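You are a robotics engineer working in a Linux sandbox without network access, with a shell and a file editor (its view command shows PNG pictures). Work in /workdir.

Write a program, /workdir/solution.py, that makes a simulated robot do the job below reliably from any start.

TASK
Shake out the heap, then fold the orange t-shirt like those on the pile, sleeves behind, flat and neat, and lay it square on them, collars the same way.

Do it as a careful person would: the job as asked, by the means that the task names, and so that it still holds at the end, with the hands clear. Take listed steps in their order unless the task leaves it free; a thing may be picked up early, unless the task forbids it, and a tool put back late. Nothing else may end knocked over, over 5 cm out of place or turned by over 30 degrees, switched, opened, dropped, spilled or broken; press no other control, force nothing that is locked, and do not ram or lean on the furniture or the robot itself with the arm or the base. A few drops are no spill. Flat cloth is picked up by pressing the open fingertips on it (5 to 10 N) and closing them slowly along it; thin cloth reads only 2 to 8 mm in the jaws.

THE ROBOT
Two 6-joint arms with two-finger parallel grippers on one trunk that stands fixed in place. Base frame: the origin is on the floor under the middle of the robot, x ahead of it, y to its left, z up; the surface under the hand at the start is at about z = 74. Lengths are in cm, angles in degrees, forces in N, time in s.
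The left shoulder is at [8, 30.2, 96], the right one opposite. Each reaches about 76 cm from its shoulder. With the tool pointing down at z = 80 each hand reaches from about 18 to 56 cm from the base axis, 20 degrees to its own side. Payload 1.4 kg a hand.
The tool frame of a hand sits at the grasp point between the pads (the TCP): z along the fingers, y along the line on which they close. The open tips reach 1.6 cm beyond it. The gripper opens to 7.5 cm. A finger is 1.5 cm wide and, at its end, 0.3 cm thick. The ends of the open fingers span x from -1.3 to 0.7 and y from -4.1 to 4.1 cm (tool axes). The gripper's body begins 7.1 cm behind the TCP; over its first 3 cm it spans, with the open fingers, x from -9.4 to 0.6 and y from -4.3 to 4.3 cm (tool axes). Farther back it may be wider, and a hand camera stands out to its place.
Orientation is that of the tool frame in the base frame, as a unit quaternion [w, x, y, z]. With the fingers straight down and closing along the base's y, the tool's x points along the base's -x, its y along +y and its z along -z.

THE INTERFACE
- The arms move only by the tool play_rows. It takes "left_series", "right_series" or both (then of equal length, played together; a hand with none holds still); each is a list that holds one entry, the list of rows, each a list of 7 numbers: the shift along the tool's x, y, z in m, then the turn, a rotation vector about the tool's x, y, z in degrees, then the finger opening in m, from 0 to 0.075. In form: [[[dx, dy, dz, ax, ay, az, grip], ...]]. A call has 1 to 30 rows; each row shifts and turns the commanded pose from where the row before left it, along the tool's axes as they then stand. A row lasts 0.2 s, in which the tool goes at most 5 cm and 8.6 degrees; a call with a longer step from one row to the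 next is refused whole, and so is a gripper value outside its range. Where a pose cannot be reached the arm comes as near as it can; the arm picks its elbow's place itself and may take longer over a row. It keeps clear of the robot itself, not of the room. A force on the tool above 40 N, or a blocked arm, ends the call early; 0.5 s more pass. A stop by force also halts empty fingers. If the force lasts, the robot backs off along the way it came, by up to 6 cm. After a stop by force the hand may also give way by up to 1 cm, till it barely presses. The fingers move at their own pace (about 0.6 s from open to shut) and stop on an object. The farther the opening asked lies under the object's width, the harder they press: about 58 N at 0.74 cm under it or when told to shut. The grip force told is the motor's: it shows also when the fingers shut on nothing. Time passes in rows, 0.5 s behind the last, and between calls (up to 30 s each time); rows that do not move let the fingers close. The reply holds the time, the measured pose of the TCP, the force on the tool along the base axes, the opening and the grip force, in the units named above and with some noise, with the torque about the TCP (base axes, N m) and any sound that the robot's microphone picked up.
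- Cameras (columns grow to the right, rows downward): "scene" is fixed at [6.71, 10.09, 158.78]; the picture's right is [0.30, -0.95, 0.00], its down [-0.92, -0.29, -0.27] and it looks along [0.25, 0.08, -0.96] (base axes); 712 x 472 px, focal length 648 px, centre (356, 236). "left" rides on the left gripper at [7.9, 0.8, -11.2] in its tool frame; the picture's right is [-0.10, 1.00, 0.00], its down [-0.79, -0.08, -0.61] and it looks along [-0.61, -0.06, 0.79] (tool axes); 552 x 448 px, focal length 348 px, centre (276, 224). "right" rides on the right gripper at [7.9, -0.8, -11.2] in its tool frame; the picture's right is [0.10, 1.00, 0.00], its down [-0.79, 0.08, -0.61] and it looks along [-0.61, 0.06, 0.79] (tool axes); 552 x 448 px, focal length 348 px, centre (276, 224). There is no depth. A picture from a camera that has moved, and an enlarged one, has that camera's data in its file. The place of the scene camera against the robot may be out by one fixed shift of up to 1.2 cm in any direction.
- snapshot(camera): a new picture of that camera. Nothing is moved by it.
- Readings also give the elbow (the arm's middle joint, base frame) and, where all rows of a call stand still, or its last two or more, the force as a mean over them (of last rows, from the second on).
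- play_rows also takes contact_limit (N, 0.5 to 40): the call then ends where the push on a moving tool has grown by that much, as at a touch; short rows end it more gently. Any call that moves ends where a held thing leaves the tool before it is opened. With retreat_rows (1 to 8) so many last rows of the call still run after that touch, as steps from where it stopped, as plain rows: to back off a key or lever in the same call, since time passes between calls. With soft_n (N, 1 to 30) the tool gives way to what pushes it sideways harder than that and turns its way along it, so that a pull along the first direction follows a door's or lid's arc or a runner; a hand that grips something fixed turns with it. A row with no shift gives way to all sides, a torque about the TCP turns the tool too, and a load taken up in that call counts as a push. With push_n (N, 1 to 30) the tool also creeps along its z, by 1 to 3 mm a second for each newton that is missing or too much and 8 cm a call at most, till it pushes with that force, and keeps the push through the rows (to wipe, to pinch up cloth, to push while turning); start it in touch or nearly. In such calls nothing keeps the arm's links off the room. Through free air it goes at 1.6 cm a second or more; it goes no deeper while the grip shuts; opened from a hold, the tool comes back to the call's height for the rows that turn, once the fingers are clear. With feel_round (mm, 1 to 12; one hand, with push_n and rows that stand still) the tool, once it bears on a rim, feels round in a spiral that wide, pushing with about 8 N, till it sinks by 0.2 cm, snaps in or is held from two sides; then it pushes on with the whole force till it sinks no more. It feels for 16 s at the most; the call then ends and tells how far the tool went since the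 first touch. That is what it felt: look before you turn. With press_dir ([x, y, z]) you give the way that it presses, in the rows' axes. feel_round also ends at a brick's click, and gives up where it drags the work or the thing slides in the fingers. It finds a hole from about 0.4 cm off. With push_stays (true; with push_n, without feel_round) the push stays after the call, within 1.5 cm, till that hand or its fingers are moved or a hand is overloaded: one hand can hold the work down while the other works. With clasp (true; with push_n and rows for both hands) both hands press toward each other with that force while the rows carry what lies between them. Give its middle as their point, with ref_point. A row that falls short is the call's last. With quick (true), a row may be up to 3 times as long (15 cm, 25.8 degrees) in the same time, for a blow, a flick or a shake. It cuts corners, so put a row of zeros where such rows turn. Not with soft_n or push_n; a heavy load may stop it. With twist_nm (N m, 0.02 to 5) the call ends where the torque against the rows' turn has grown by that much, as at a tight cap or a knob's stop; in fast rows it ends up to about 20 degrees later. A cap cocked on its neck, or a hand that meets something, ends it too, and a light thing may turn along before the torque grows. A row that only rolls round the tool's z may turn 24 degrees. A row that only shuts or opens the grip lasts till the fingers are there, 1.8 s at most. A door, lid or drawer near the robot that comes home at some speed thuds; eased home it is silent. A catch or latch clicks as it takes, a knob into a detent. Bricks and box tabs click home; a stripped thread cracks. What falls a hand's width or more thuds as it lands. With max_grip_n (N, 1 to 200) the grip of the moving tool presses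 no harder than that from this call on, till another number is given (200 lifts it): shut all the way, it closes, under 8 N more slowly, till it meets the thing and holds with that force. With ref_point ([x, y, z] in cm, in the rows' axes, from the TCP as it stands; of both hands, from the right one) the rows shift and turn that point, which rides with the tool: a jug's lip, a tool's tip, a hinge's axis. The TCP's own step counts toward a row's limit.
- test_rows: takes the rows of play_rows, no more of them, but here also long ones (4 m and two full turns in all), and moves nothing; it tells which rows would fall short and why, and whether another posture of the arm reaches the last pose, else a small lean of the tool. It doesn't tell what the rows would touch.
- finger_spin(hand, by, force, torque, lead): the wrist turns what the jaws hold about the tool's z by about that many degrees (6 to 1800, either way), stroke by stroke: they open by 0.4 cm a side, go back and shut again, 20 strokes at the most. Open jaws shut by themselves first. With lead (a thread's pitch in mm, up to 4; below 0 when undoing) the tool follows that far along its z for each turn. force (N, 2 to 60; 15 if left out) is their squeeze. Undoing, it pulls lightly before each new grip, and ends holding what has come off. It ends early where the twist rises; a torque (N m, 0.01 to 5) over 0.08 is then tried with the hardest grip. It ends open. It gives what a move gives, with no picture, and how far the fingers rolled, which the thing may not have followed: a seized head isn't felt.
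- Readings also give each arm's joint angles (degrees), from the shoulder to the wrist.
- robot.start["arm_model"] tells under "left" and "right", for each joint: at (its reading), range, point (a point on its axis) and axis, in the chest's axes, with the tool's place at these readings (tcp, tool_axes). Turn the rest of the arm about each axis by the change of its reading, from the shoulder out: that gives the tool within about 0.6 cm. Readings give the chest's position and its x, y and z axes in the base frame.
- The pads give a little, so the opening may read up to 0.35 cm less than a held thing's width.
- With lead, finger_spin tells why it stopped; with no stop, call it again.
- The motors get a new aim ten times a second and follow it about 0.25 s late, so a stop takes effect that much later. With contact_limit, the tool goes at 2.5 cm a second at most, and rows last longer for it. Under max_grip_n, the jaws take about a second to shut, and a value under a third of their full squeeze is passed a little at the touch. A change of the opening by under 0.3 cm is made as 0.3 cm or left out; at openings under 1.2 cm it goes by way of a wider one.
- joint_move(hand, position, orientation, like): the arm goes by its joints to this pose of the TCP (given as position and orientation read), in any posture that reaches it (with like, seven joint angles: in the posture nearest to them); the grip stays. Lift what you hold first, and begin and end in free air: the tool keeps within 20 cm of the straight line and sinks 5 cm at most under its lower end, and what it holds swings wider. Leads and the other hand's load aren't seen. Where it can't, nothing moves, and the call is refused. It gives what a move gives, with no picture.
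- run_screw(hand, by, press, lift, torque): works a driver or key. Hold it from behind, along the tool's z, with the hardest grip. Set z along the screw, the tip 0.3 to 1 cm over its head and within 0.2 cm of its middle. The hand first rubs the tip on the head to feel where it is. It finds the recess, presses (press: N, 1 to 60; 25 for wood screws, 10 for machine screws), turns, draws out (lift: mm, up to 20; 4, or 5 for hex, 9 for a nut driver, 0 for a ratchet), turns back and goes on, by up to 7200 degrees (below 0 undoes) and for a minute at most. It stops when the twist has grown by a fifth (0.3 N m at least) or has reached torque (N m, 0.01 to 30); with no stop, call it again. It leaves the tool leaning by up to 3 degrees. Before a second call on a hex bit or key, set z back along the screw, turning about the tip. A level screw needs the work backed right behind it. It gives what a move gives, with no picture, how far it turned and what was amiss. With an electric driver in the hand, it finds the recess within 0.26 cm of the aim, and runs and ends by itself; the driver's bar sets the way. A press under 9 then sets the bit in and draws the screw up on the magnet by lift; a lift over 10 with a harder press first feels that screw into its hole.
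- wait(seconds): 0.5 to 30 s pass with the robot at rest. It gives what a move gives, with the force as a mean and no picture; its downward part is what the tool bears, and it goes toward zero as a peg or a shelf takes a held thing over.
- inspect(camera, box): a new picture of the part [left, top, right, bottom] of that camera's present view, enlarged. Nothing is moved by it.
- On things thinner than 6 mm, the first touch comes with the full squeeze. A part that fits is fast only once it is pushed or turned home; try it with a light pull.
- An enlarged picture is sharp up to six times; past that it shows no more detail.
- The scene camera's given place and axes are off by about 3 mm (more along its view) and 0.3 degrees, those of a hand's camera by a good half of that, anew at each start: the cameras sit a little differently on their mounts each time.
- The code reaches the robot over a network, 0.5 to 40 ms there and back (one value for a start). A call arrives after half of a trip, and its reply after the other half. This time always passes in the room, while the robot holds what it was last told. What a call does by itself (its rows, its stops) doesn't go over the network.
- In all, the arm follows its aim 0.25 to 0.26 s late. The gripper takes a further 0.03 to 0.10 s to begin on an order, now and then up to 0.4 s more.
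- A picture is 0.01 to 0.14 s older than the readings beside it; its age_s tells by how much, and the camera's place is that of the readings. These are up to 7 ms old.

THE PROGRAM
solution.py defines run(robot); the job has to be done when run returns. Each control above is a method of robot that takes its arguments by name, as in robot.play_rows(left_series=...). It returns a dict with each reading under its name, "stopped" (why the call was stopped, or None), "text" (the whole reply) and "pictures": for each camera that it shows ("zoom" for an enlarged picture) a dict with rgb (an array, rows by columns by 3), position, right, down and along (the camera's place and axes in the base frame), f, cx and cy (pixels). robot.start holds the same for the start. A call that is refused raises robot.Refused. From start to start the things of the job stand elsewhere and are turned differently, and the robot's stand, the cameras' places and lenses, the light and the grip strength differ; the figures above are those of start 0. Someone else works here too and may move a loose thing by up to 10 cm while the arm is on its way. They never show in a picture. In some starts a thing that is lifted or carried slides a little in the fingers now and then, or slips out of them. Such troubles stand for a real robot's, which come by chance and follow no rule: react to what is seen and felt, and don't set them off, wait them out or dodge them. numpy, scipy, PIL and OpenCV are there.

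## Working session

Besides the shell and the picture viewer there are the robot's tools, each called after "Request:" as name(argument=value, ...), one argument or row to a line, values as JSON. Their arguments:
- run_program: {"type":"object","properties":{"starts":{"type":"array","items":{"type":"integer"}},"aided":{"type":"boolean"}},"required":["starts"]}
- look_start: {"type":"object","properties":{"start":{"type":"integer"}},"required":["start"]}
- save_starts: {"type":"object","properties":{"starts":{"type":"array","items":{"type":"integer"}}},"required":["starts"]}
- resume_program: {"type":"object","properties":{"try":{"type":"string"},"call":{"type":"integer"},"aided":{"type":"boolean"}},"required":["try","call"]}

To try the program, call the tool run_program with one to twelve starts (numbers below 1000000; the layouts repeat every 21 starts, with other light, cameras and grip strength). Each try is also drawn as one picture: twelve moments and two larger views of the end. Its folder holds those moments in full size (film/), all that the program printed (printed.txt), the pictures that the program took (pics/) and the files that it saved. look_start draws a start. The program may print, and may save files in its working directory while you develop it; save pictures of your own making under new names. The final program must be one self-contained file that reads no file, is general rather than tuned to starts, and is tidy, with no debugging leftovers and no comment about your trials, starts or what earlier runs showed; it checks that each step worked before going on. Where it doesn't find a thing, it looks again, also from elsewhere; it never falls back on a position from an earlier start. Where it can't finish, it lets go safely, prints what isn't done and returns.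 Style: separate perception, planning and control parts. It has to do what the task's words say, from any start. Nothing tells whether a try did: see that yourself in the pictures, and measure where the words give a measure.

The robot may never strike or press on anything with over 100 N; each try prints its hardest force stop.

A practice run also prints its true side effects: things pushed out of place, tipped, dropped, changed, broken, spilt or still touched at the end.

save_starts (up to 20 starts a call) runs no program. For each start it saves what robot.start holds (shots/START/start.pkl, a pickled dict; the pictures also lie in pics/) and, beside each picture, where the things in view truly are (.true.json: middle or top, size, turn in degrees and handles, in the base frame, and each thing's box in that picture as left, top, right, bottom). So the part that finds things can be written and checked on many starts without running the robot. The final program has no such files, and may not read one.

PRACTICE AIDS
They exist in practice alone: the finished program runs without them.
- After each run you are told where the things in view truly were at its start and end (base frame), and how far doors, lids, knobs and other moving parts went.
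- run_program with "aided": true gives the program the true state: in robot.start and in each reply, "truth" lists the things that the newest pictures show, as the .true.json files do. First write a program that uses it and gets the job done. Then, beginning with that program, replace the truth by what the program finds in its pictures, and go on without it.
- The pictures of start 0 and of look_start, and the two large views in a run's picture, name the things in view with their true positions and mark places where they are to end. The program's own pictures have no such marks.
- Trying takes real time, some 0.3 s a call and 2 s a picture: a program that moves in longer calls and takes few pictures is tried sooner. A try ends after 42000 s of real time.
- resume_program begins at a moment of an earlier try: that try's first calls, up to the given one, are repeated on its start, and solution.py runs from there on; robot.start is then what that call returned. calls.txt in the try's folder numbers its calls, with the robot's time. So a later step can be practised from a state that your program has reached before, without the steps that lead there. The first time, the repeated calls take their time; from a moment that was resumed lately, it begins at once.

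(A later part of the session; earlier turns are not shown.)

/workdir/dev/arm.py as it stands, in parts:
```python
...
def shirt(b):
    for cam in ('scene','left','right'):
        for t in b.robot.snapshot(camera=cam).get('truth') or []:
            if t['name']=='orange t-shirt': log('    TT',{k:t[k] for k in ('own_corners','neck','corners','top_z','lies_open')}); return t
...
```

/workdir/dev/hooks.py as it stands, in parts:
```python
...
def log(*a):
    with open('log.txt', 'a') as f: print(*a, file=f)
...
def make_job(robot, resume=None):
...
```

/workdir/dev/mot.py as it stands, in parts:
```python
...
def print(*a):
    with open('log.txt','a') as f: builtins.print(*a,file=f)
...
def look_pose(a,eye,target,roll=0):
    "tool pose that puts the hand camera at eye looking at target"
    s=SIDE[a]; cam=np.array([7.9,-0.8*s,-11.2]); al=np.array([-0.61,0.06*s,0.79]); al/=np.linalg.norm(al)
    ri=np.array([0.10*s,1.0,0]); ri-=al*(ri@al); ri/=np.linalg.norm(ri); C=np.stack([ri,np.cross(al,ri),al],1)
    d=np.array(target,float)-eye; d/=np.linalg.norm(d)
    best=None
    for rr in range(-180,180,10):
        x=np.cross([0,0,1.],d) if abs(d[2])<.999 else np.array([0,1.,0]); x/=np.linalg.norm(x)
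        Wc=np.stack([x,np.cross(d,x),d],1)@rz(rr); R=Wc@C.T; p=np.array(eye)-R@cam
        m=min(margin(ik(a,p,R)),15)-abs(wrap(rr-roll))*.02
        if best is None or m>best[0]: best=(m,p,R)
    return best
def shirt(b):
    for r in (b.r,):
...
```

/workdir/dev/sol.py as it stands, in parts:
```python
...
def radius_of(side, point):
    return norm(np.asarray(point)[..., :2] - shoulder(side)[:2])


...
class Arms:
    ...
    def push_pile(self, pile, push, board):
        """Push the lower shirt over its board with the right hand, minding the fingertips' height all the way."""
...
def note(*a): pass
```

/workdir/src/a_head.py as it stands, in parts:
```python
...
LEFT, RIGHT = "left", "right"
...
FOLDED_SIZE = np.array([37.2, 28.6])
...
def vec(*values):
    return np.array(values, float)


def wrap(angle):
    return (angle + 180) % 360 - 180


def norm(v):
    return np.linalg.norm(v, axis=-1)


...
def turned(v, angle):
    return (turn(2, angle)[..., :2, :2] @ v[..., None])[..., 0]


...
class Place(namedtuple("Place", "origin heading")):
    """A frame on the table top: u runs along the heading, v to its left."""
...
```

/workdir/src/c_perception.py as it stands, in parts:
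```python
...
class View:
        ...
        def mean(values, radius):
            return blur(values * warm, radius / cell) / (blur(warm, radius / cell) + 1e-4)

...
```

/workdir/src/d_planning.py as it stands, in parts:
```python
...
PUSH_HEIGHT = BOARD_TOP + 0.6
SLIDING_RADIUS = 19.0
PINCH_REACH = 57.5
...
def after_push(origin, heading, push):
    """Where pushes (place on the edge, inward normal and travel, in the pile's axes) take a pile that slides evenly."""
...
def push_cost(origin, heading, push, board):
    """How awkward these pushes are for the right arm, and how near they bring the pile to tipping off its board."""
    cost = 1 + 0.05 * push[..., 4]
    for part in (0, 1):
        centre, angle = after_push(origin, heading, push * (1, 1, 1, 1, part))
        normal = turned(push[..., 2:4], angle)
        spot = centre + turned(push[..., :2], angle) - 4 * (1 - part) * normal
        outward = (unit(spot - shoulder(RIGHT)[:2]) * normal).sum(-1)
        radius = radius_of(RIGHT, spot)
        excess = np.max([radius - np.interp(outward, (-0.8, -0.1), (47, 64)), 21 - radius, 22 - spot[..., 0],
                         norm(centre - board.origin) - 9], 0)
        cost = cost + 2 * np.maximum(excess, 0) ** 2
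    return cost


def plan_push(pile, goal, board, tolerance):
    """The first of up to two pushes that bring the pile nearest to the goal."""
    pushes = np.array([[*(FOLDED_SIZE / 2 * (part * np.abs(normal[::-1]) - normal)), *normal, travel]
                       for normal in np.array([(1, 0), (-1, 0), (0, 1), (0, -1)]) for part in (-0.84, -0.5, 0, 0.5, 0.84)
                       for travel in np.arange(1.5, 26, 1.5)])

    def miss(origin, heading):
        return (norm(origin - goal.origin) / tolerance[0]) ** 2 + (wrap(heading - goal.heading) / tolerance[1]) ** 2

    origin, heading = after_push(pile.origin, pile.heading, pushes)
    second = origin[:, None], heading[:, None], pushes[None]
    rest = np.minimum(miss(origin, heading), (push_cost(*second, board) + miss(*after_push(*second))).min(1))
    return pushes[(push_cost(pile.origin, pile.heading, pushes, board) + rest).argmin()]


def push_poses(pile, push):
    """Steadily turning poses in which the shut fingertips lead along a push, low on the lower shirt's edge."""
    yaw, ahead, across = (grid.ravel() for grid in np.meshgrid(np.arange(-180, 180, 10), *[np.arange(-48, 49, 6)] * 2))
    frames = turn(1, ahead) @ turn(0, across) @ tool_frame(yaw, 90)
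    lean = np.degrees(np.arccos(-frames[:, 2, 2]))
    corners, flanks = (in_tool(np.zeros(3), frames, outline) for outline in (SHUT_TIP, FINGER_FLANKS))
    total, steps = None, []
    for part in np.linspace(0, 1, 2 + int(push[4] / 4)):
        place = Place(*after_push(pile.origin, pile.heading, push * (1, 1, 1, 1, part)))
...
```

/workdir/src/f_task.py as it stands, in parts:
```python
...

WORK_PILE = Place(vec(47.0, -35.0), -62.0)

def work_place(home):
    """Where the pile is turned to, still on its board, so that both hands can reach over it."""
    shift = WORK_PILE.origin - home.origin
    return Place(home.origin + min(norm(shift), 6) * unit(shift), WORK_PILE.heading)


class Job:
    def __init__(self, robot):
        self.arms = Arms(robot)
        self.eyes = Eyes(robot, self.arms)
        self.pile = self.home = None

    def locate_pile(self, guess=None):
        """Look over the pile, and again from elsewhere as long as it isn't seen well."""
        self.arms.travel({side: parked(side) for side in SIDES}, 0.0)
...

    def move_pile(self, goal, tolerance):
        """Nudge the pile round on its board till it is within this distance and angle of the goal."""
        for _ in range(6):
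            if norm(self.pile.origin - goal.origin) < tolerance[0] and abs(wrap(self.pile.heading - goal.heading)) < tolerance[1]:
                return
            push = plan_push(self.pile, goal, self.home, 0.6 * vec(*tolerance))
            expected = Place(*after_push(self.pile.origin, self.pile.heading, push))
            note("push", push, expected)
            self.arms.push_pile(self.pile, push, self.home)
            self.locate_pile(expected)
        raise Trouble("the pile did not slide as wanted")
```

```bash
cd /workdir && cat build.py dev/hooks.py dev/off.py dev/dry.sh dev/t_pile.py; cat tmp/fake.py
```

```text
"""python3 build.py [dev TAIL | final] -> solution.py ; always writes dev/sol.py (with dev notes) for offline use"""
import glob,sys,re
src='\n\n'.join(open(f).read() for f in sorted(glob.glob('/workdir/src/*.py')))
open('/workdir/dev/sol.py','w').write(src+'\n\ndef note(*a): pass\n')
if sys.argv[1:2]==['final']:
    out='\n'.join(l for l in src.split('\n') if not l.strip().startswith('note('))
    assert 'note(' not in out; compile(out,'s','exec'); open('/workdir/solution.py','w').write(out)
elif sys.argv[1:2]==['dev']:
    open('/workdir/solution.py','w').write(src+'\n\n'+open('/workdir/dev/hooks.py').read()+''.join('\n\n'+open(f).read() for f in sys.argv[2:]))
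# ---- development only
import time as _time, pickle as _pickle, sys as _sys, os as _os, glob as _glob, traceback as _tb
np.set_printoptions(suppress=True, precision=1, linewidth=250)
_D = {'t': _time.time(), 'calls': 0, 'job': None, 'ck': [], 'views': [], 'truth': None}
def log(*a):
    with open('log.txt', 'a') as f: print(*a, file=f)
def _who():
    f = _sys._getframe(2); names = []
    while f and f.f_code.co_name not in ('run', 'go'):
        if f.f_code.co_name not in ('play', 'follow', '<listcomp>', '<genexpr>', '_view'): names.append(f.f_code.co_name)
        f = f.f_back
    return '<'.join(names[:3])
def _truth(r):
    out = ''
    for t in r.get('truth') or []:
        if t['name'] == 'orange t-shirt' and _os.environ.get('NOT'): pass
        elif t['name'] == 'orange t-shirt': out += f" T {t['own_corners']} neck {t['neck']} open {t['lies_open']} top {t['top_z']}"
        elif t['name'].startswith(('folded', 'shirt board')): out += f" P{t['centre'][2]:.0f} {t['centre'][:2]} {t['yaw'] + 90}"
    return out
class Spy:
    def __init__(s, robot): s.r = robot; s.start = robot.start; s.Refused = robot.Refused
    def __getattr__(s, name):
        def call(**kw):
            _D['calls'] += 1; r = getattr(s.r, name)(**kw); _D['last'] = r
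            return r
        return call
def _state(job):
    return {'command': dict(job.arms.command), 'woods': dict(job.eyes.wood_colours),
            'job': {k: (('Place', v.origin, v.heading) if isinstance(v, Place) else v) for k, v in job.__dict__.items() if k not in ('arms', 'eyes')}}
def note(kind, *a):
    if kind == 'check':
        b, poses, first = a; n = len(next(iter(poses.values()))[first:first + 30])
        for side, steps in poses.items():
            P = np.array([s[0] for s in steps[first:first + n]]); m = margins(side, P, np.array([s[1] for s in steps[first:first + n]])); m[P[:, 2] < 77.5, -1] = 0
            if m.min() < -3.5: k = m.min(1).argmin(); log('WARN reach', _who(), side, P[k], m[k].argmin(), round(m.min(), 1))
        cl = min(clearance(*[(poses[s][k] if s in poses else b.command[s])[:2] for s in SIDES]) for k in range(first, first + n))
        if cl < 2: log('WARN clearance', _who(), round(cl, 1))
    elif kind == 'moved':
        b, poses = a; r = b.state; out = f"#{_D['calls']} [{_who()}] {_time.time() - _D['t']:.0f}s t={r['clock']}"; _D['t'] = _time.time()
        for s in poses:
            p, R = b.pose(s); out += f" | {s[0]} {p} e{p - b.command[s][0]} {angle_between(R, b.command[s][1]):.0f}d F{np.round(r[s + '_wrist_force']).astype(int)} g{b.gap(s)}"
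        for l in r['text'].split('\n'):
            if l and not (l.startswith(('left_', 'right_', 'chest', 'clock')) or 'joints allow' in l): out += '\n    ! ' + l
        log(out)
        if _D['job']:
            _D['ck'].append((r['clock'], list(r['left_position']) + list(r['right_position']), _state(_D['job']))); _pickle.dump(_D['ck'], open('ck.pkl', 'wb'))
    elif kind == 'step':
        log('   step', a[0], *[f"{s[0]} {e}" for s, e in a[1].items()], _truth(_D['job'].arms.robot.snapshot(camera='right')) if 0 else '')
    elif kind == 'view':
        cam, pic, v = a; r = _D['last']
        _D['views'].append({'call': _D['calls'], 'camera': cam, 'zoom': 'zoom' in r['pictures'], 'who': _who(), 'hand': v.hand, 'wood': v.wood_colour, 'truth': r.get('truth'),
                            'poses': {s: _D['job'].arms.pose(s) for s in SIDES}, 'state': _state(_D['job'])})
        _pickle.dump(_D['views'], open('views.pkl', 'wb')); t = _truth(r)
        log(f"#{_D['calls']} see {cam}{'(zoom)' if 'zoom' in r['pictures'] else ''}{t if t != _D['truth'] else ''}"); _D['truth'] = t or _D['truth']
    else:
        log('  ', kind, *[(f'({x.origin[0]:.1f},{x.origin[1]:.1f},{x.heading:.1f})' if isinstance(x, Place) else round(float(x), 2) if isinstance(x, (float, np.floating)) else x) for x in a])
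def make_job(robot, resume=None):
    job = _D['job'] = Job(Spy(robot))
    if resume:
        r = robot.start; key = np.array(list(r['left_position']) + list(r['right_position']))
        ck = [c for f in _glob.glob(f'/workdir/runs/{resume}/ck.pkl') for c in _pickle.load(open(f, 'rb'))]
        c = min(ck, key=lambda c: abs(c[0] - r['clock']) + norm(key - c[1])); log('restore', c[0], r['clock'], norm(key - c[1]))
        job.arms.command = c[2]['command']; job.eyes.wood_colours = c[2]['woods']
        job.__dict__.update({k: (Place(*v[1:]) if isinstance(v, tuple) and v[:1] == ('Place',) else v) for k, v in c[2]['job'].items()})
    return job
def run(robot):
    try: go(robot)
    except Trouble as e: log('TROUBLE', e)
    except Exception: log('CRASH', _tb.format_exc())

def ticket(n):
    for k in range(n):
        try: _os.close(_os.open(f'/workdir/tmp/tk/{k}', _os.O_CREAT | _os.O_EXCL)); return k
        except FileExistsError: pass
    return 0
import sys,json,glob,pickle,os,time; sys.path.insert(0,'/workdir/dev')
from sol import *
np.set_printoptions(suppress=True,precision=1,linewidth=200)
CAM={LEFT:(vec(7.9,.8,-11.2),np.array([[-.1,.995,0],[-.79,-.08,-.61],[-.61,-.06,.79]])),RIGHT:(vec(7.9,-.8,-11.2),np.array([[.1,.995,0],[-.79,.08,-.61],[-.61,.06,.79]]))}
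def load(f):
    j=json.load(open(f[:-4]+'.json')); j['rgb']=cv2.imread(f)[...,::-1].copy(); return j
def view(f,gap=0.0,side=None,wood=None):
    p=load(f); side=side or next((a for a in SIDES if f.endswith(a+'.png')),None)
    if side is None: return View(p,None,wood)
    A=np.array([p['right'],p['down'],p['along']]); U,_,V=np.linalg.svd(A.T@CAM[side][1]); F=U@V
    return View(p,(vec(*p['position'])-F@CAM[side][0],F,gap),wood)
def paint(v):
    c=v.cloth[...,None]*vec(255,80,0)+v.wood[...,None]*vec(60,160,60)+v.grey[...,None]*vec(110,110,130)+v.ink[...,None]*vec(-100,140,120)
    return np.clip(c,0,255).astype('u1')
def show(ims,cols,w=None,out='/workdir/tmp/m.png'):
    h=max(i.shape[0] for i in ims); W=max(i.shape[1] for i in ims); T=[]
    for i in ims:
        i=np.clip(i,0,255).astype('u1'); c=np.zeros((h,W,3),'u1'); c[:i.shape[0],:i.shape[1]]=i if i.ndim==3 else i[...,None]; T.append(c if w is None else cv2.resize(c,(w,int(h*w/W)),interpolation=cv2.INTER_AREA))
    while len(T)%cols: T.append(T[0]*0)
    cv2.imwrite(out,np.vstack([np.hstack(T[k:k+cols]) for k in range(0,len(T),cols)])[...,::-1])
def truth(s):
    "things by name for a layout"
    out={}
    for k in (s,s%21,s%21+21):
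        for f in sorted(glob.glob(f'/workdir/shots/{k}/pics/*.true.json')):
            for t in json.load(open(f))['things']:
                n=t['name']+(' low' if t['name'].startswith('folded') and t['centre'][2]<77 else ''); out.setdefault(n,t)
    return out
def true_pile(s):
    T=truth(s); t=T.get('folded orange t-shirt') or T.get('shirt board')
    return None if t is None else Place(vec(*t['centre'][:2]),t['yaw']+90)
def true_pile(s):
    T=truth(s); t=T.get('folded orange t-shirt') or T.get('shirt board')
    for f in [] if t else glob.glob('/workdir/runs/030_start*/data.pkl'):
        if int(f.split('start')[1].split('/')[0])%21==s%21:
            for e in pickle.load(open(f,'rb')):
                if e[0]=='truth':
                    for x in e[2] or []:
                        if x['name'].startswith('folded') and x['centre'][2]>77: t=t or x
    return None if t is None else Place(vec(*t['centre'][:2]),t['yaw']+90)
def run_views(run):
    "the Views of a dev run, with their records"
    out=[]
    R=pickle.load(open(f'/workdir/runs/{run}/views.pkl','rb')); F=sorted(glob.glob(f'/workdir/runs/{run}/pics/*.png'))
    for r,f in zip(R,F[len(F)-len(R):]):
        assert f.endswith(('zoom' if r['zoom'] else r['camera'])+'.png'),f
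        r['load']=(lambda f=f,r=r,wood='run': View(load(f),r['hand'],r['wood'] if isinstance(wood,str) else wood)); r['file']=f; out.append(r)
    return out
#!/bin/bash
mkdir -p /workdir/tmp/dry; cd /workdir/tmp/dry; rm -f log.txt; python3 /workdir/dev/mock.py "$@" 2>&1 | tail -8; grep -A12 CRASH log.txt; grep -E "WARN|TROUBLE" log.txt | head -12; grep ' t=' log.txt | tail -1 | cut -c1-60
def go(robot):
    _os.environ['NOT'] = '1'
    job = make_job(robot)
    job.home = job.locate_pile(); goal = work_place(job.home); note('goal', goal)
    job.move_pile(goal, (4, 7)); log('AT WORK')
    job.move_pile(job.home, (2, 4)); log('HOME')
find_pile=lambda views,guess=None,board=None:(guess or Place(*true_pile(START)),1.0)
```

```bash
cd /workdir && cat dev/mock.py && python3 - <<'E'
import numpy as np
from scipy.optimize import minimize
# four-corner support: ratio of turn to shift for a frictionless or sticking push
for name,P in (('corners',np.array([[a*18.6,b*14.3] for a in (1,-1) for b in (1,-1)])),('even',np.array([[a,b] for a in np.linspace(-17,17,12) for b in np.linspace(-13,13,10)]))):
  for spot,n in (((15.6,14.3),(0,-1)),((9.3,14.3),(0,-1)),((18.6,12),(-1,0))):
    spot=np.array(spot);n=np.array(n,float);t=np.array([-n[1],n[0]])
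    vel=lambda x,p: x[:2]+x[2]*np.stack([-p[...,1],p[...,0]],-1)/20
    for stick in (0,1):
        cons=[{'type':'eq','fun':lambda x:vel(x,spot)@n-1}]+([{'type':'eq','fun':lambda x:vel(x,spot)@t}] if stick else [])
        r=minimize(lambda x:np.sqrt((vel(x,P)**2).sum(1)+1e-4).mean(),np.r_[n,0.],constraints=cons)
        lever=spot[0]*n[1]-spot[1]*n[0]; x=r.x
        print(name,spot,n,'stick' if stick else 'slip','v',x[:2].round(2),'deg/cm',round(np.degrees(x[2]/20),2),'rho',round((lever*(x[:2]@n)/(x[2]/20))**.5,1))
E
```

```text
"dry run: python3 dev/mock.py START  (kinematics only; pictures are rendered from a toy world)"
import sys, pickle, json, runpy, os, numpy as np
sys.path.insert(0,'/workdir/dev')
from off import *
class Refused(Exception): pass
class Mock:
    Refused=Refused
    def __init__(s,i):
        s.start=pickle.load(open(f'/workdir/shots/{i}/start.pkl','rb')); s.clock=0; s.i=i; s.pose={}
        for a in SIDES:
            w,x,y,z=s.start[a+'_orientation']; s.pose[a]=[vec(*s.start[a+'_position']),Rotation.from_quat([x,y,z,w]).as_matrix(),.075]
    def reply(s):
        r=dict(s.start); r['pictures']={}; r['text']=''; r['clock']=round(s.clock,1); r['stopped']=None
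        for a,(p,R,g) in s.pose.items():
            q=Rotation.from_matrix(R).as_quat(); r[a+'_position']=list(p); r[a+'_orientation']=[q[3],*q[:3]]; r[a+'_finger_gap']=max(g*100,0.3)
        return r
    def play_rows(s,left_series=None,right_series=None,quick=False,**kw):
        for a,ser in (('left',left_series),('right',right_series)):
            if ser is None: continue
            rows=ser[0]; assert 1<=len(rows)<=30; k=3 if quick else 1
            for i,row in enumerate(rows):
                if np.linalg.norm(row[:3])>.05*k+1e-9 or np.linalg.norm(row[3:6])>8.6*k or not 0<=row[6]<=.075: raise Refused(f'{a} {i} {row}')
                p,R,_=s.pose[a]; s.pose[a]=[p+R@vec(*row[:3])*100,R@Rotation.from_rotvec(row[3:6],degrees=True).as_matrix(),row[6]]
        s.clock+=.2*len(rows)+.5
        return s.reply()
    def wait(s,seconds): s.clock+=seconds; return s.reply()
    def snapshot(s,camera): return {'pictures':{camera:s.start['pictures'][camera]}}
    def inspect(s,camera,box): return {'pictures':{'zoom':s.start['pictures'][camera]}}
if __name__=='__main__':
    G={}; exec(open('/workdir/solution.py').read(),G); G['START']=int(sys.argv[1]); G['true_pile']=true_pile
    if len(sys.argv)>2: exec(open(sys.argv[2]).read(),G)
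    G['run'](Mock(int(sys.argv[1])))
corners [15.6 14.3] [ 0. -1.] slip v [-0.   -0.64] deg/cm -1.31 rho 20.9
corners [15.6 14.3] [ 0. -1.] stick v [-0.31 -0.66] deg/cm -1.26 rho 21.6
corners [ 9.3 14.3] [ 0. -1.] slip v [-0.  -0.8] deg/cm -1.26 rho 18.3
corners [ 9.3 14.3] [ 0. -1.] stick v [-0.24 -0.84] deg/cm -0.97 rho 21.5
corners [18.6 12. ] [-1.  0.] slip v [-0.76 -0.  ] deg/cm 1.17 rho 21.1
corners [18.6 12. ] [-1.  0.] stick v [-0.83 -0.27] deg/cm 0.83 rho 26.1
even [15.6 14.3] [ 0. -1.] slip v [-0.   -0.44] deg/cm -2.07 rho 13.8
even [15.6 14.3] [ 0. -1.] stick v [-0.4  -0.56] deg/cm -1.61 rho 17.7
even [ 9.3 14.3] [ 0. -1.] slip v [-0.   -0.63] deg/cm -2.27 rho 12.2
even [ 9.3 14.3] [ 0. -1.] stick v [-0.35 -0.77] deg/cm -1.4 rho 17.1
even [18.6 12. ] [-1.  0.] slip v [-0.52 -0.  ] deg/cm 2.29 rho 12.5
even [18.6 12. ] [-1.  0.] stick v [-0.75 -0.38] deg/cm 1.17 rho 21.0
```

```bash
cd /workdir && python3 - <<'E'
import re
s=open('src/d_planning.py').read()
a=s.index('def plan_push('); b=s.index('def push_poses(')
s=s[:a]+'''def plan_push(pile, goal, board, tolerance):
    """The first of up to five pushes that bring the pile to the goal most cheaply."""
    pushes = np.array([[*(FOLDED_SIZE / 2 * (part * np.abs(normal[::-1]) - normal)), *normal, travel]
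                       for normal in np.array([(1, 0), (-1, 0), (0, 1), (0, -1)]) for part in (-0.86, -0.5, 0, 0.5, 0.86)
                       for travel in (1.5, 2.5, 3.5, 5, 7, 9, 11, 13, 16, 19, 22, 25)])
    origin, heading, spent, first = pile.origin[None], vec(pile.heading), vec(0), None
    best = (np.inf, None)
    for _ in range(5):
        spent = (spent[:, None] + push_cost(origin[:, None], heading[:, None], pushes, board)).ravel()
        origin, heading = after_push(origin[:, None], heading[:, None], pushes)
        origin, heading = origin.reshape(-1, 2), heading.ravel()
        first = np.arange(len(pushes)) if first is None else np.repeat(first, len(pushes))
        off, askew = norm(origin - goal.origin), np.abs(wrap(heading - goal.heading))
        total = spent + (off / tolerance[0]) ** 2 + (askew / tolerance[1]) ** 2
        best = min(best, (total.min(), first[total.argmin()]))
        order = (spent + 0.1 * askew + 0.05 * off).argsort()[:6000]
        cells = np.round(np.column_stack([origin[order], heading[order] / 2]) / 1.5)
        keep = order[np.sort(np.unique(cells, axis=0, return_index=True)[1])[:120]]
        origin, heading, spent, first = origin[keep], heading[keep], spent[keep], first[keep]
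    return pushes[best[1]]


'''+s[b:]
s=s.replace('SLIDING_RADIUS = 19.0','SLIDING_RADIUS = 20.5').replace('norm(centre - board.origin) - 9]','norm(centre - board.origin) - 9.5]')
open('src/d_planning.py','w').write(s)
s=open('src/f_task.py').read()
s=s.replace('for _ in range(6):\n            if norm','for _ in range(9):\n            if norm')
open('src/f_task.py','w').write(s)
E
cat > dev/t_pile.py <<'E'
def go(robot):
    _os.environ['NOT'] = '1'
    job = make_job(robot)
    job.home = job.locate_pile(); goal = work_place(job.home); note('goal', goal)
    job.move_pile(goal, (4.5, 8)); log('AT WORK')
    job.move_pile(job.home, (2.5, 6)); log('HOME')
E
python3 build.py dev dev/t_pile.py
for s in 0 10 19 18 3; do echo == $s; time bash dev/dry.sh $s /workdir/tmp/fake.py; grep -E "push \[|AT WORK|HOME|goal" tmp/dry/log.txt; done 2>&1 | grep -v "^$\|user\|sys"
```

```text
== 0
WARN reach _feel_floor<push_pile<move_pile right [ 24.6 -35.4  74.9] 7 -4.1
TROUBLE the pile did not slide as wanted
#118 [travel<look_at<locate_pile] 0s t=143.9 | r [ 42.3 -22.
real	0m4.657s
   goal (47.0,-35.0,-62.0)
   push [ 9.3 14.3  0.  -1.   9. ] (44.5,-46.4,-26.5)
   push [-16.  -14.3   0.    1.   22. ] (53.5,-36.3,-56.3)
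   push [-16.  -14.3   0.    1.    1.5] (54.3,-35.8,-58.3)
   push [-18.6  12.3   1.    0.    1.5] (54.8,-36.7,-60.2)
   push [-16.  -14.3   0.    1.    1.5] (55.6,-36.3,-62.2)
   push [-18.6  12.3   1.    0.    1.5] (56.1,-37.3,-64.1)
   push [-18.6 -12.3   1.    0.    1.5] (56.6,-38.2,-62.2)
   push [-18.6  12.3   1.    0.    1.5] (57.1,-39.2,-64.1)
   push [-18.6 -12.3   1.    0.    1.5] (57.6,-40.2,-62.2)
== 10
TROUBLE the pile did not slide as wanted
#121 [travel<look_at<locate_pile] 0s t=152.2 | r [ 52.2 -38.
real	0m4.651s
   goal (54.0,-29.9,-62.0)
   push [-16.  -14.3   0.    1.    3.5] (58.1,-24.3,15.3)
   push [ 9.3 14.3  0.  -1.  13. ] (59.7,-35.0,1.6)
   push [-16.  -14.3   0.    1.   25. ] (63.8,-20.2,-32.3)
   push [-18.6  12.3   1.    0.    7. ] (67.9,-23.3,-40.9)
   push [-18.6  12.3   1.    0.    1.5] (68.7,-24.0,-42.8)
   push [-18.6  12.3   1.    0.    1.5] (69.5,-24.8,-44.6)
   push [-18.6  12.3   1.    0.    1.5] (70.3,-25.6,-46.5)
   push [-16.  -14.3   0.    1.    1.5] (71.0,-24.9,-48.5)
   push [-18.6   7.2   1.    0.    1.5] (71.9,-25.9,-49.8)
== 19
TROUBLE the pile did not slide as wanted
#134 [travel<look_at<locate_pile] 0s t=148.1 | r [ 52.9 -26.
real	0m5.244s
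   goal (47.0,-35.0,-62.0)
   push [-16.  -14.3   0.    1.   13. ] (44.0,-23.8,6.4)
   push [16.  14.3  0.  -1.  25. ] (41.2,-38.9,-27.5)
   push [ -9.3 -14.3   0.    1.    2.5] (42.2,-37.1,-30.1)
   push [-18.6  12.3   1.    0.    7. ] (46.4,-40.0,-38.8)
   push [-16.  -14.3   0.    1.   13. ] (52.4,-34.6,-56.4)
   push [-18.6  12.3   1.    0.    1.5] (53.0,-35.5,-58.2)
   push [-18.6  12.3   1.    0.    1.5] (53.5,-36.4,-60.1)
   push [-16.  -14.3   0.    1.    1.5] (54.3,-36.0,-62.1)
   push [ 16.  -14.3   0.    1.    1.5] (55.2,-35.5,-60.1)
== 18
TROUBLE the pile did not slide as wanted
#209 [travel<look_at<locate_pile] 0s t=232.9 | r [ 33.3 -46.
real	0m8.095s
   goal (45.5,-35.3,-62.0)
   push [-16.  -14.3   0.    1.   11. ] (38.9,-29.8,-1.9)
   push [16.  14.3  0.  -1.  25. ] (34.0,-44.3,-35.8)
   push [  0.  -14.3   0.    1.    7. ] (38.1,-38.6,-35.8)
   push [-18.6  12.3   1.    0.    7. ] (42.0,-41.9,-44.4)
   push [ -9.3 -14.3   0.    1.   11. ] (49.0,-36.1,-56.0)
AT WORK
   push [-16.   14.3   0.   -1.   22. ] (40.1,-46.3,-26.2)
   push [ 16.  -14.3   0.    1.   22. ] (42.8,-33.0,3.6)
   push [-9.3 14.3  0.  -1.   7. ] (43.5,-38.8,11.0)
   push [  0.  -14.3   0.    1.    2.5] (43.0,-36.3,11.0)
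   push [  0.  -14.3   0.    1.    1.5] (42.7,-34.9,11.0)
   push [-9.3 14.3  0.  -1.   1.5] (43.0,-36.1,12.6)
   push [  0.  -14.3   0.    1.    1.5] (42.7,-34.6,12.6)
   push [ 0.  14.3  0.  -1.   1.5] (43.0,-36.1,12.6)
   push [  0.  -14.3   0.    1.    1.5] (42.7,-34.6,12.6)
== 3
TROUBLE the pile did not slide as wanted
#123 [travel<look_at<locate_pile] 0s t=144.2 | r [ 52.9 -27.
real	0m4.828s
   goal (47.0,-35.0,-62.0)
   push [-16.  -14.3   0.    1.   11. ] (48.5,-23.5,2.1)
   push [ 9.3 14.3  0.  -1.  19. ] (46.3,-39.0,-17.9)
   push [-16.  -14.3   0.    1.   19. ] (52.3,-28.9,-43.6)
   push [-18.6  12.3   1.    0.    9. ] (56.6,-33.9,-54.7)
   push [-18.6  12.3   1.    0.    1.5] (57.2,-34.9,-56.6)
   push [-18.6  12.3   1.    0.    1.5] (57.8,-35.8,-58.4)
   push [-16.  -14.3   0.    1.    1.5] (58.6,-35.3,-60.5)
   push [-16.  -14.3   0.    1.    1.5] (59.5,-34.9,-62.5)
   push [ 16.  -14.3   0.    1.    1.5] (60.3,-34.4,-60.5)
```

```bash
cd /workdir && ls runs | tail -20; ls runs/035_start0* | head; ls runs/035_start0*/film | head -20; cat shots/0/pics/000_scene.true.json | head -c 2500
```

```text
033_start19
033_start3
033_start7
033_start9
034_start0
034_start1
034_start10
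034_start18
034_start19
034_start3
034_start7
034_start9
035_start1
035_start19
035_start22
035_start24
035_start28
035_start3
035_start40
035_start7
{"time_s": 0.0, "things": [{"name": "orange t-shirt", "centre": [32.4, 16.4, 78.6], "corners": [[41.9, 6.2, 75.5], [40.4, 25.9, 74.5], [27.8, 28.1, 75.0], [23.7, 7.8, 80.8]], "top_z": 88.1, "own_corners": [[42.2, 12.1, 74.2], [39.0, 14.0, 74.1], [42.0, 20.3, 77.0], [41.9, 18.9, 74.4]], "lies_open": 0.12, "neck": [26.6, 18.5, 81.9], "box": [266, 132, 458, 290]}]}ls: cannot access 'runs/035_start0*': No such file or directory
ls: cannot access 'runs/035_start0*/film': No such file or directory
```

```bash
cd /workdir && ls runs/035_start1 runs/035_start1/film; cat shots/1/pics/000_scene.true.json; tail -5 runs/035_start1/printed.txt; ls runs/035_start1/*.png
```

```text
runs/035_start1:
calls.txt
ck.pkl
film
film.png
log.txt
pics
printed.txt
solution.py
views.pkl

runs/035_start1/film:
00_0s.png
01_2s.png
02_2s.png
03_10s.png
04_10s.png
05_15s.png
06_15s.png
07_20s.png
08_20s.png
09_26s.png
10_26s.png
11_28s.png
{"time_s": 0.0, "things": [{"name": "orange t-shirt", "centre": [32.4, 16.4, 78.6], "corners": [[41.9, 6.2, 75.5], [40.4, 25.9, 74.5], [27.8, 28.1, 75.0], [23.7, 7.8, 80.8]], "top_z": 88.1, "own_corners": [[42.2, 12.1, 74.2], [39.0, 14.0, 74.1], [42.0, 20.3, 77.0], [41.9, 18.9, 74.4]], "lies_open": 0.12, "neck": [26.6, 18.5, 81.9], "box": [256, 173, 433, 323]}, {"name": "folded orange t-shirt", "centre": [45.9, -33.7, 77.9], "size": [28.6, 37.2, 2.0], "yaw": -79.0, "tilt": 0, "foot_top_z": [77.0, 78.9], "box": [599, 108, 712, 302]}, {"name": "folded orange t-shirt", "centre": [45.2, -33.2, 76.0], "size": [28.6, 37.2, 2.0], "yaw": -82.0, "tilt": 0, "foot_top_z": [75.0, 77.0], "box": [593, 107, 712, 309]}]}runs/035_start1/film.png
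```

View /workdir/runs/035_start1/film.png

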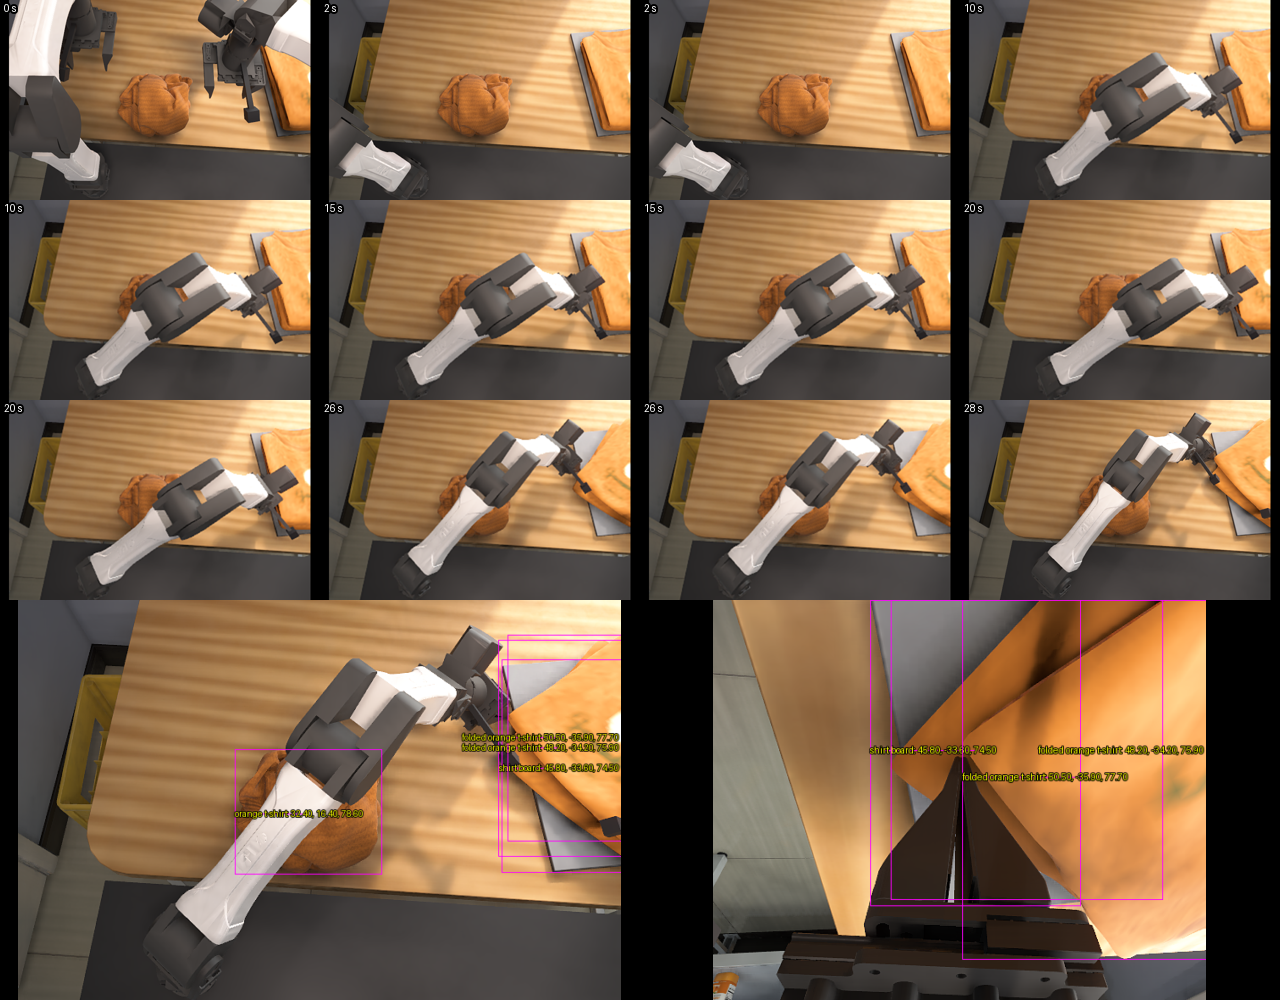

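```bash
cd /workdir
python3 - <<'E'
s=open('src/d_planning.py').read()
s=s.replace('''def plan_push(pile, goal, board, tolerance):
    """The first of up to five pushes that bring the pile to the goal most cheaply."""''','''def lay_strain(origin, heading):
    """How far the arms would have to overreach to lay the shirt on a pile at these places."""
    def spot(u, v):
        return origin + turned(vec(u, v), heading)

    excess = np.stack([radius_of(LEFT, spot(-17, -14.3)) - 62, radius_of(LEFT, spot(-17, 15)) - 68,
                       radius_of(RIGHT, spot(10, 15)) - 69, 25 - spot(-17, -14.3)[..., 0], (heading + 55) / 2.5])
    return (np.maximum(excess, 0) ** 2).sum(0) / 6


def plan_push(pile, board, misfit):
    """The first of up to five pushes that lower the misfit of the pile's place most cheaply; None if none pays."""''')
s=s.replace("    best = (np.inf, None)\n","    least, best = misfit(origin, heading)[0], None\n")
s=s.replace('''        off, askew = norm(origin - goal.origin), np.abs(wrap(heading - goal.heading))
        total = spent + (off / tolerance[0]) ** 2 + (askew / tolerance[1]) ** 2
        best = min(best, (total.min(), first[total.argmin()]))
        order = (spent + 0.1 * askew + 0.05 * off).argsort()[:6000]
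''','''        left_over = misfit(origin, heading)
        if (spent + left_over).min() < least:
            least, best = (spent + left_over).min(), pushes[first[(spent + left_over).argmin()]]
        order = (spent + 0.5 * np.sqrt(left_over)).argsort()[:6000]
''').replace("    return pushes[best[1]]\n","    return best\n")
s=s.replace("np.interp(outward, (-0.8, -0.1), (47, 64))","np.interp(outward, (-0.8, -0.4, -0.1), (50, 57, 64))")
open('src/d_planning.py','w').write(s)
s=open('src/f_task.py').read()
a=s.index('WORK_PILE ='); b=s.index('class Job')
s=s[:a]+'\n'+s[b:]
a=s.index('    def move_pile')
s=s[:a]+'''    def move_pile(self, misfit):
        """Nudge the pile round on its board as long as that makes its place fit better."""
        for _ in range(8):
            push = plan_push(self.pile, self.home, misfit)
            if push is None:
                break
            expected = Place(*after_push(self.pile.origin, self.pile.heading, push))
            note("push", push, expected, misfit(*expected))
            self.arms.push_pile(self.pile, push, self.home)
            self.locate_pile(expected)
        return misfit(*self.pile)

    def off_home(self, origin, heading):
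        return (norm(origin - self.home.origin) / 1.5) ** 2 + (wrap(heading - self.home.heading) / 3.5) ** 2
'''
open('src/f_task.py','w').write(s)
E
cat > dev/t_pile.py <<'E'
def go(robot):
    _os.environ['NOT'] = '1'
    job = make_job(robot)
    job.home = job.locate_pile()
    log('AT WORK', job.move_pile(lay_strain))
    log('HOME', job.move_pile(job.off_home))
E
python3 build.py dev dev/t_pile.py
for s in 0 10 19 18 3 9; do echo == $s; bash dev/dry.sh $s /workdir/tmp/fake.py; grep -E "push \[|AT WORK|HOME|goal" tmp/dry/log.txt; done 2>&1 | grep -v "^$\|user\|sys"
```

```text
== 0
#76 [travel<look_at<locate_pile] 0s t=88.7 | r [ 47.5 -23.6 
   push [ 9.3 14.3  0.  -1.   5. ] (45.9,-43.4,-22.3) 97.71
   push [-16.  -14.3   0.    1.   22. ] (54.1,-32.6,-52.1) 0.72
AT WORK 0.7155672030620209
   push [-18.6 -12.3   1.    0.    5. ] (56.5,-35.4,-45.9) 113.22
   push [-16.   14.3   0.   -1.   22. ] (49.5,-47.0,-16.1) 27.21
   push [  0.  -14.3   0.    1.    7. ] (51.5,-40.3,-16.1) 8.03
HOME 8.03221587339624
== 10
#60 [travel<look_at<locate_pile] 0s t=75.7 | r [ 52.9 -33.6 
   push [ 9.3 14.3  0.  -1.  11. ] (61.0,-35.2,8.4) 249.95
   push [-16.  -14.3   0.    1.    3.5] (60.8,-33.1,3.7) 200.1
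   push [-16.  -14.3   0.    1.   25. ] (64.3,-18.2,-30.2) 27.66
AT WORK 27.656278964482226
   push [-18.6 -12.3   1.    0.    7. ] (68.9,-20.4,-21.6) 202.77
HOME 202.77279582161702
== 19
#109 [travel<look_at<locate_pile] 0s t=119.5 | r [ 47.6 -24.
   push [-16.  -14.3   0.    1.    9. ] (44.4,-26.3,11.8) 160.48
   push [16.  14.3  0.  -1.  22. ] (43.7,-39.8,-18.0) 90.9
   push [-16.  -14.3   0.    1.   25. ] (52.4,-27.2,-51.9) 0.25
AT WORK 0.2546740252144191
   push [-16.   14.3   0.   -1.   25. ] (43.7,-39.8,-18.0) 176.61
   push [ 16.  -14.3   0.    1.   25. ] (43.9,-24.5,15.9) 30.03
   push [-9.3 14.3  0.  -1.   9. ] (46.6,-31.5,25.3) 0.25
HOME 0.24830872945266796
== 18
WARN reach travel<_feel_floor<push_pile right [ 28.5 -58.8  79.5] 3 -4.5
#132 [travel<look_at<locate_pile] 0s t=143.4 | r [ 32.8 -47.
   push [-16.  -14.3   0.    1.    9. ] (38.9,-31.1,0.8) 123.39
   push [16.  14.3  0.  -1.  16. ] (37.2,-40.8,-20.9) 90.66
   push [ -9.3 -14.3   0.    1.   16. ] (43.7,-29.3,-37.7) 10.04
   push [-18.6  12.3   1.    0.    9. ] (48.5,-33.8,-48.8) 1.57
AT WORK 1.5665641254275557
   push [-16.   14.3   0.   -1.   22. ] (40.9,-45.0,-19.0) 115.78
   push [ 16.  -14.3   0.    1.   16. ] (42.3,-35.2,2.7) 12.85
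   push [-9.3 14.3  0.  -1.   9. ] (43.3,-42.6,12.2) 22.28
   push [  0.  -14.3   0.    1.    7. ] (41.8,-35.8,12.2) 2.58
HOME 2.5823112850178855
== 3
#96 [travel<look_at<locate_pile] 0s t=112.1 | r [ 51.7 -41. 
   push [16.  14.3  0.  -1.  16. ] (50.7,-40.0,-4.7) 171.99
   push [-16.  -14.3   0.    1.   19. ] (54.2,-28.9,-30.4) 21.84
   push [-16.  -14.3   0.    1.    9. ] (57.5,-24.4,-42.6) 4.16
AT WORK 4.162893642939835
   push [-16.   14.3   0.   -1.   25. ] (50.9,-38.2,-8.8) 83.16
   push [  9.3 -14.3   0.    1.   16. ] (51.0,-25.0,8.1) 19.55
   push [-16.   14.3   0.   -1.    7. ] (51.9,-29.2,17.6) 2.87
HOME 2.8702607504734674
== 9
#47 [travel<look_at<locate_pile] 0s t=55.6 | r [ 50.6 -44.9 
   push [ 0.  14.3  0.  -1.   7. ] (47.1,-42.0,-19.0) 105.03
   push [-16.  -14.3   0.    1.   25. ] (56.1,-29.6,-52.9) 0.12
AT WORK 0.11892129437991027
   push [-18.6 -12.3   1.    0.    7. ] (59.5,-33.5,-44.3) 99.17
HOME 99.17234280211795
```

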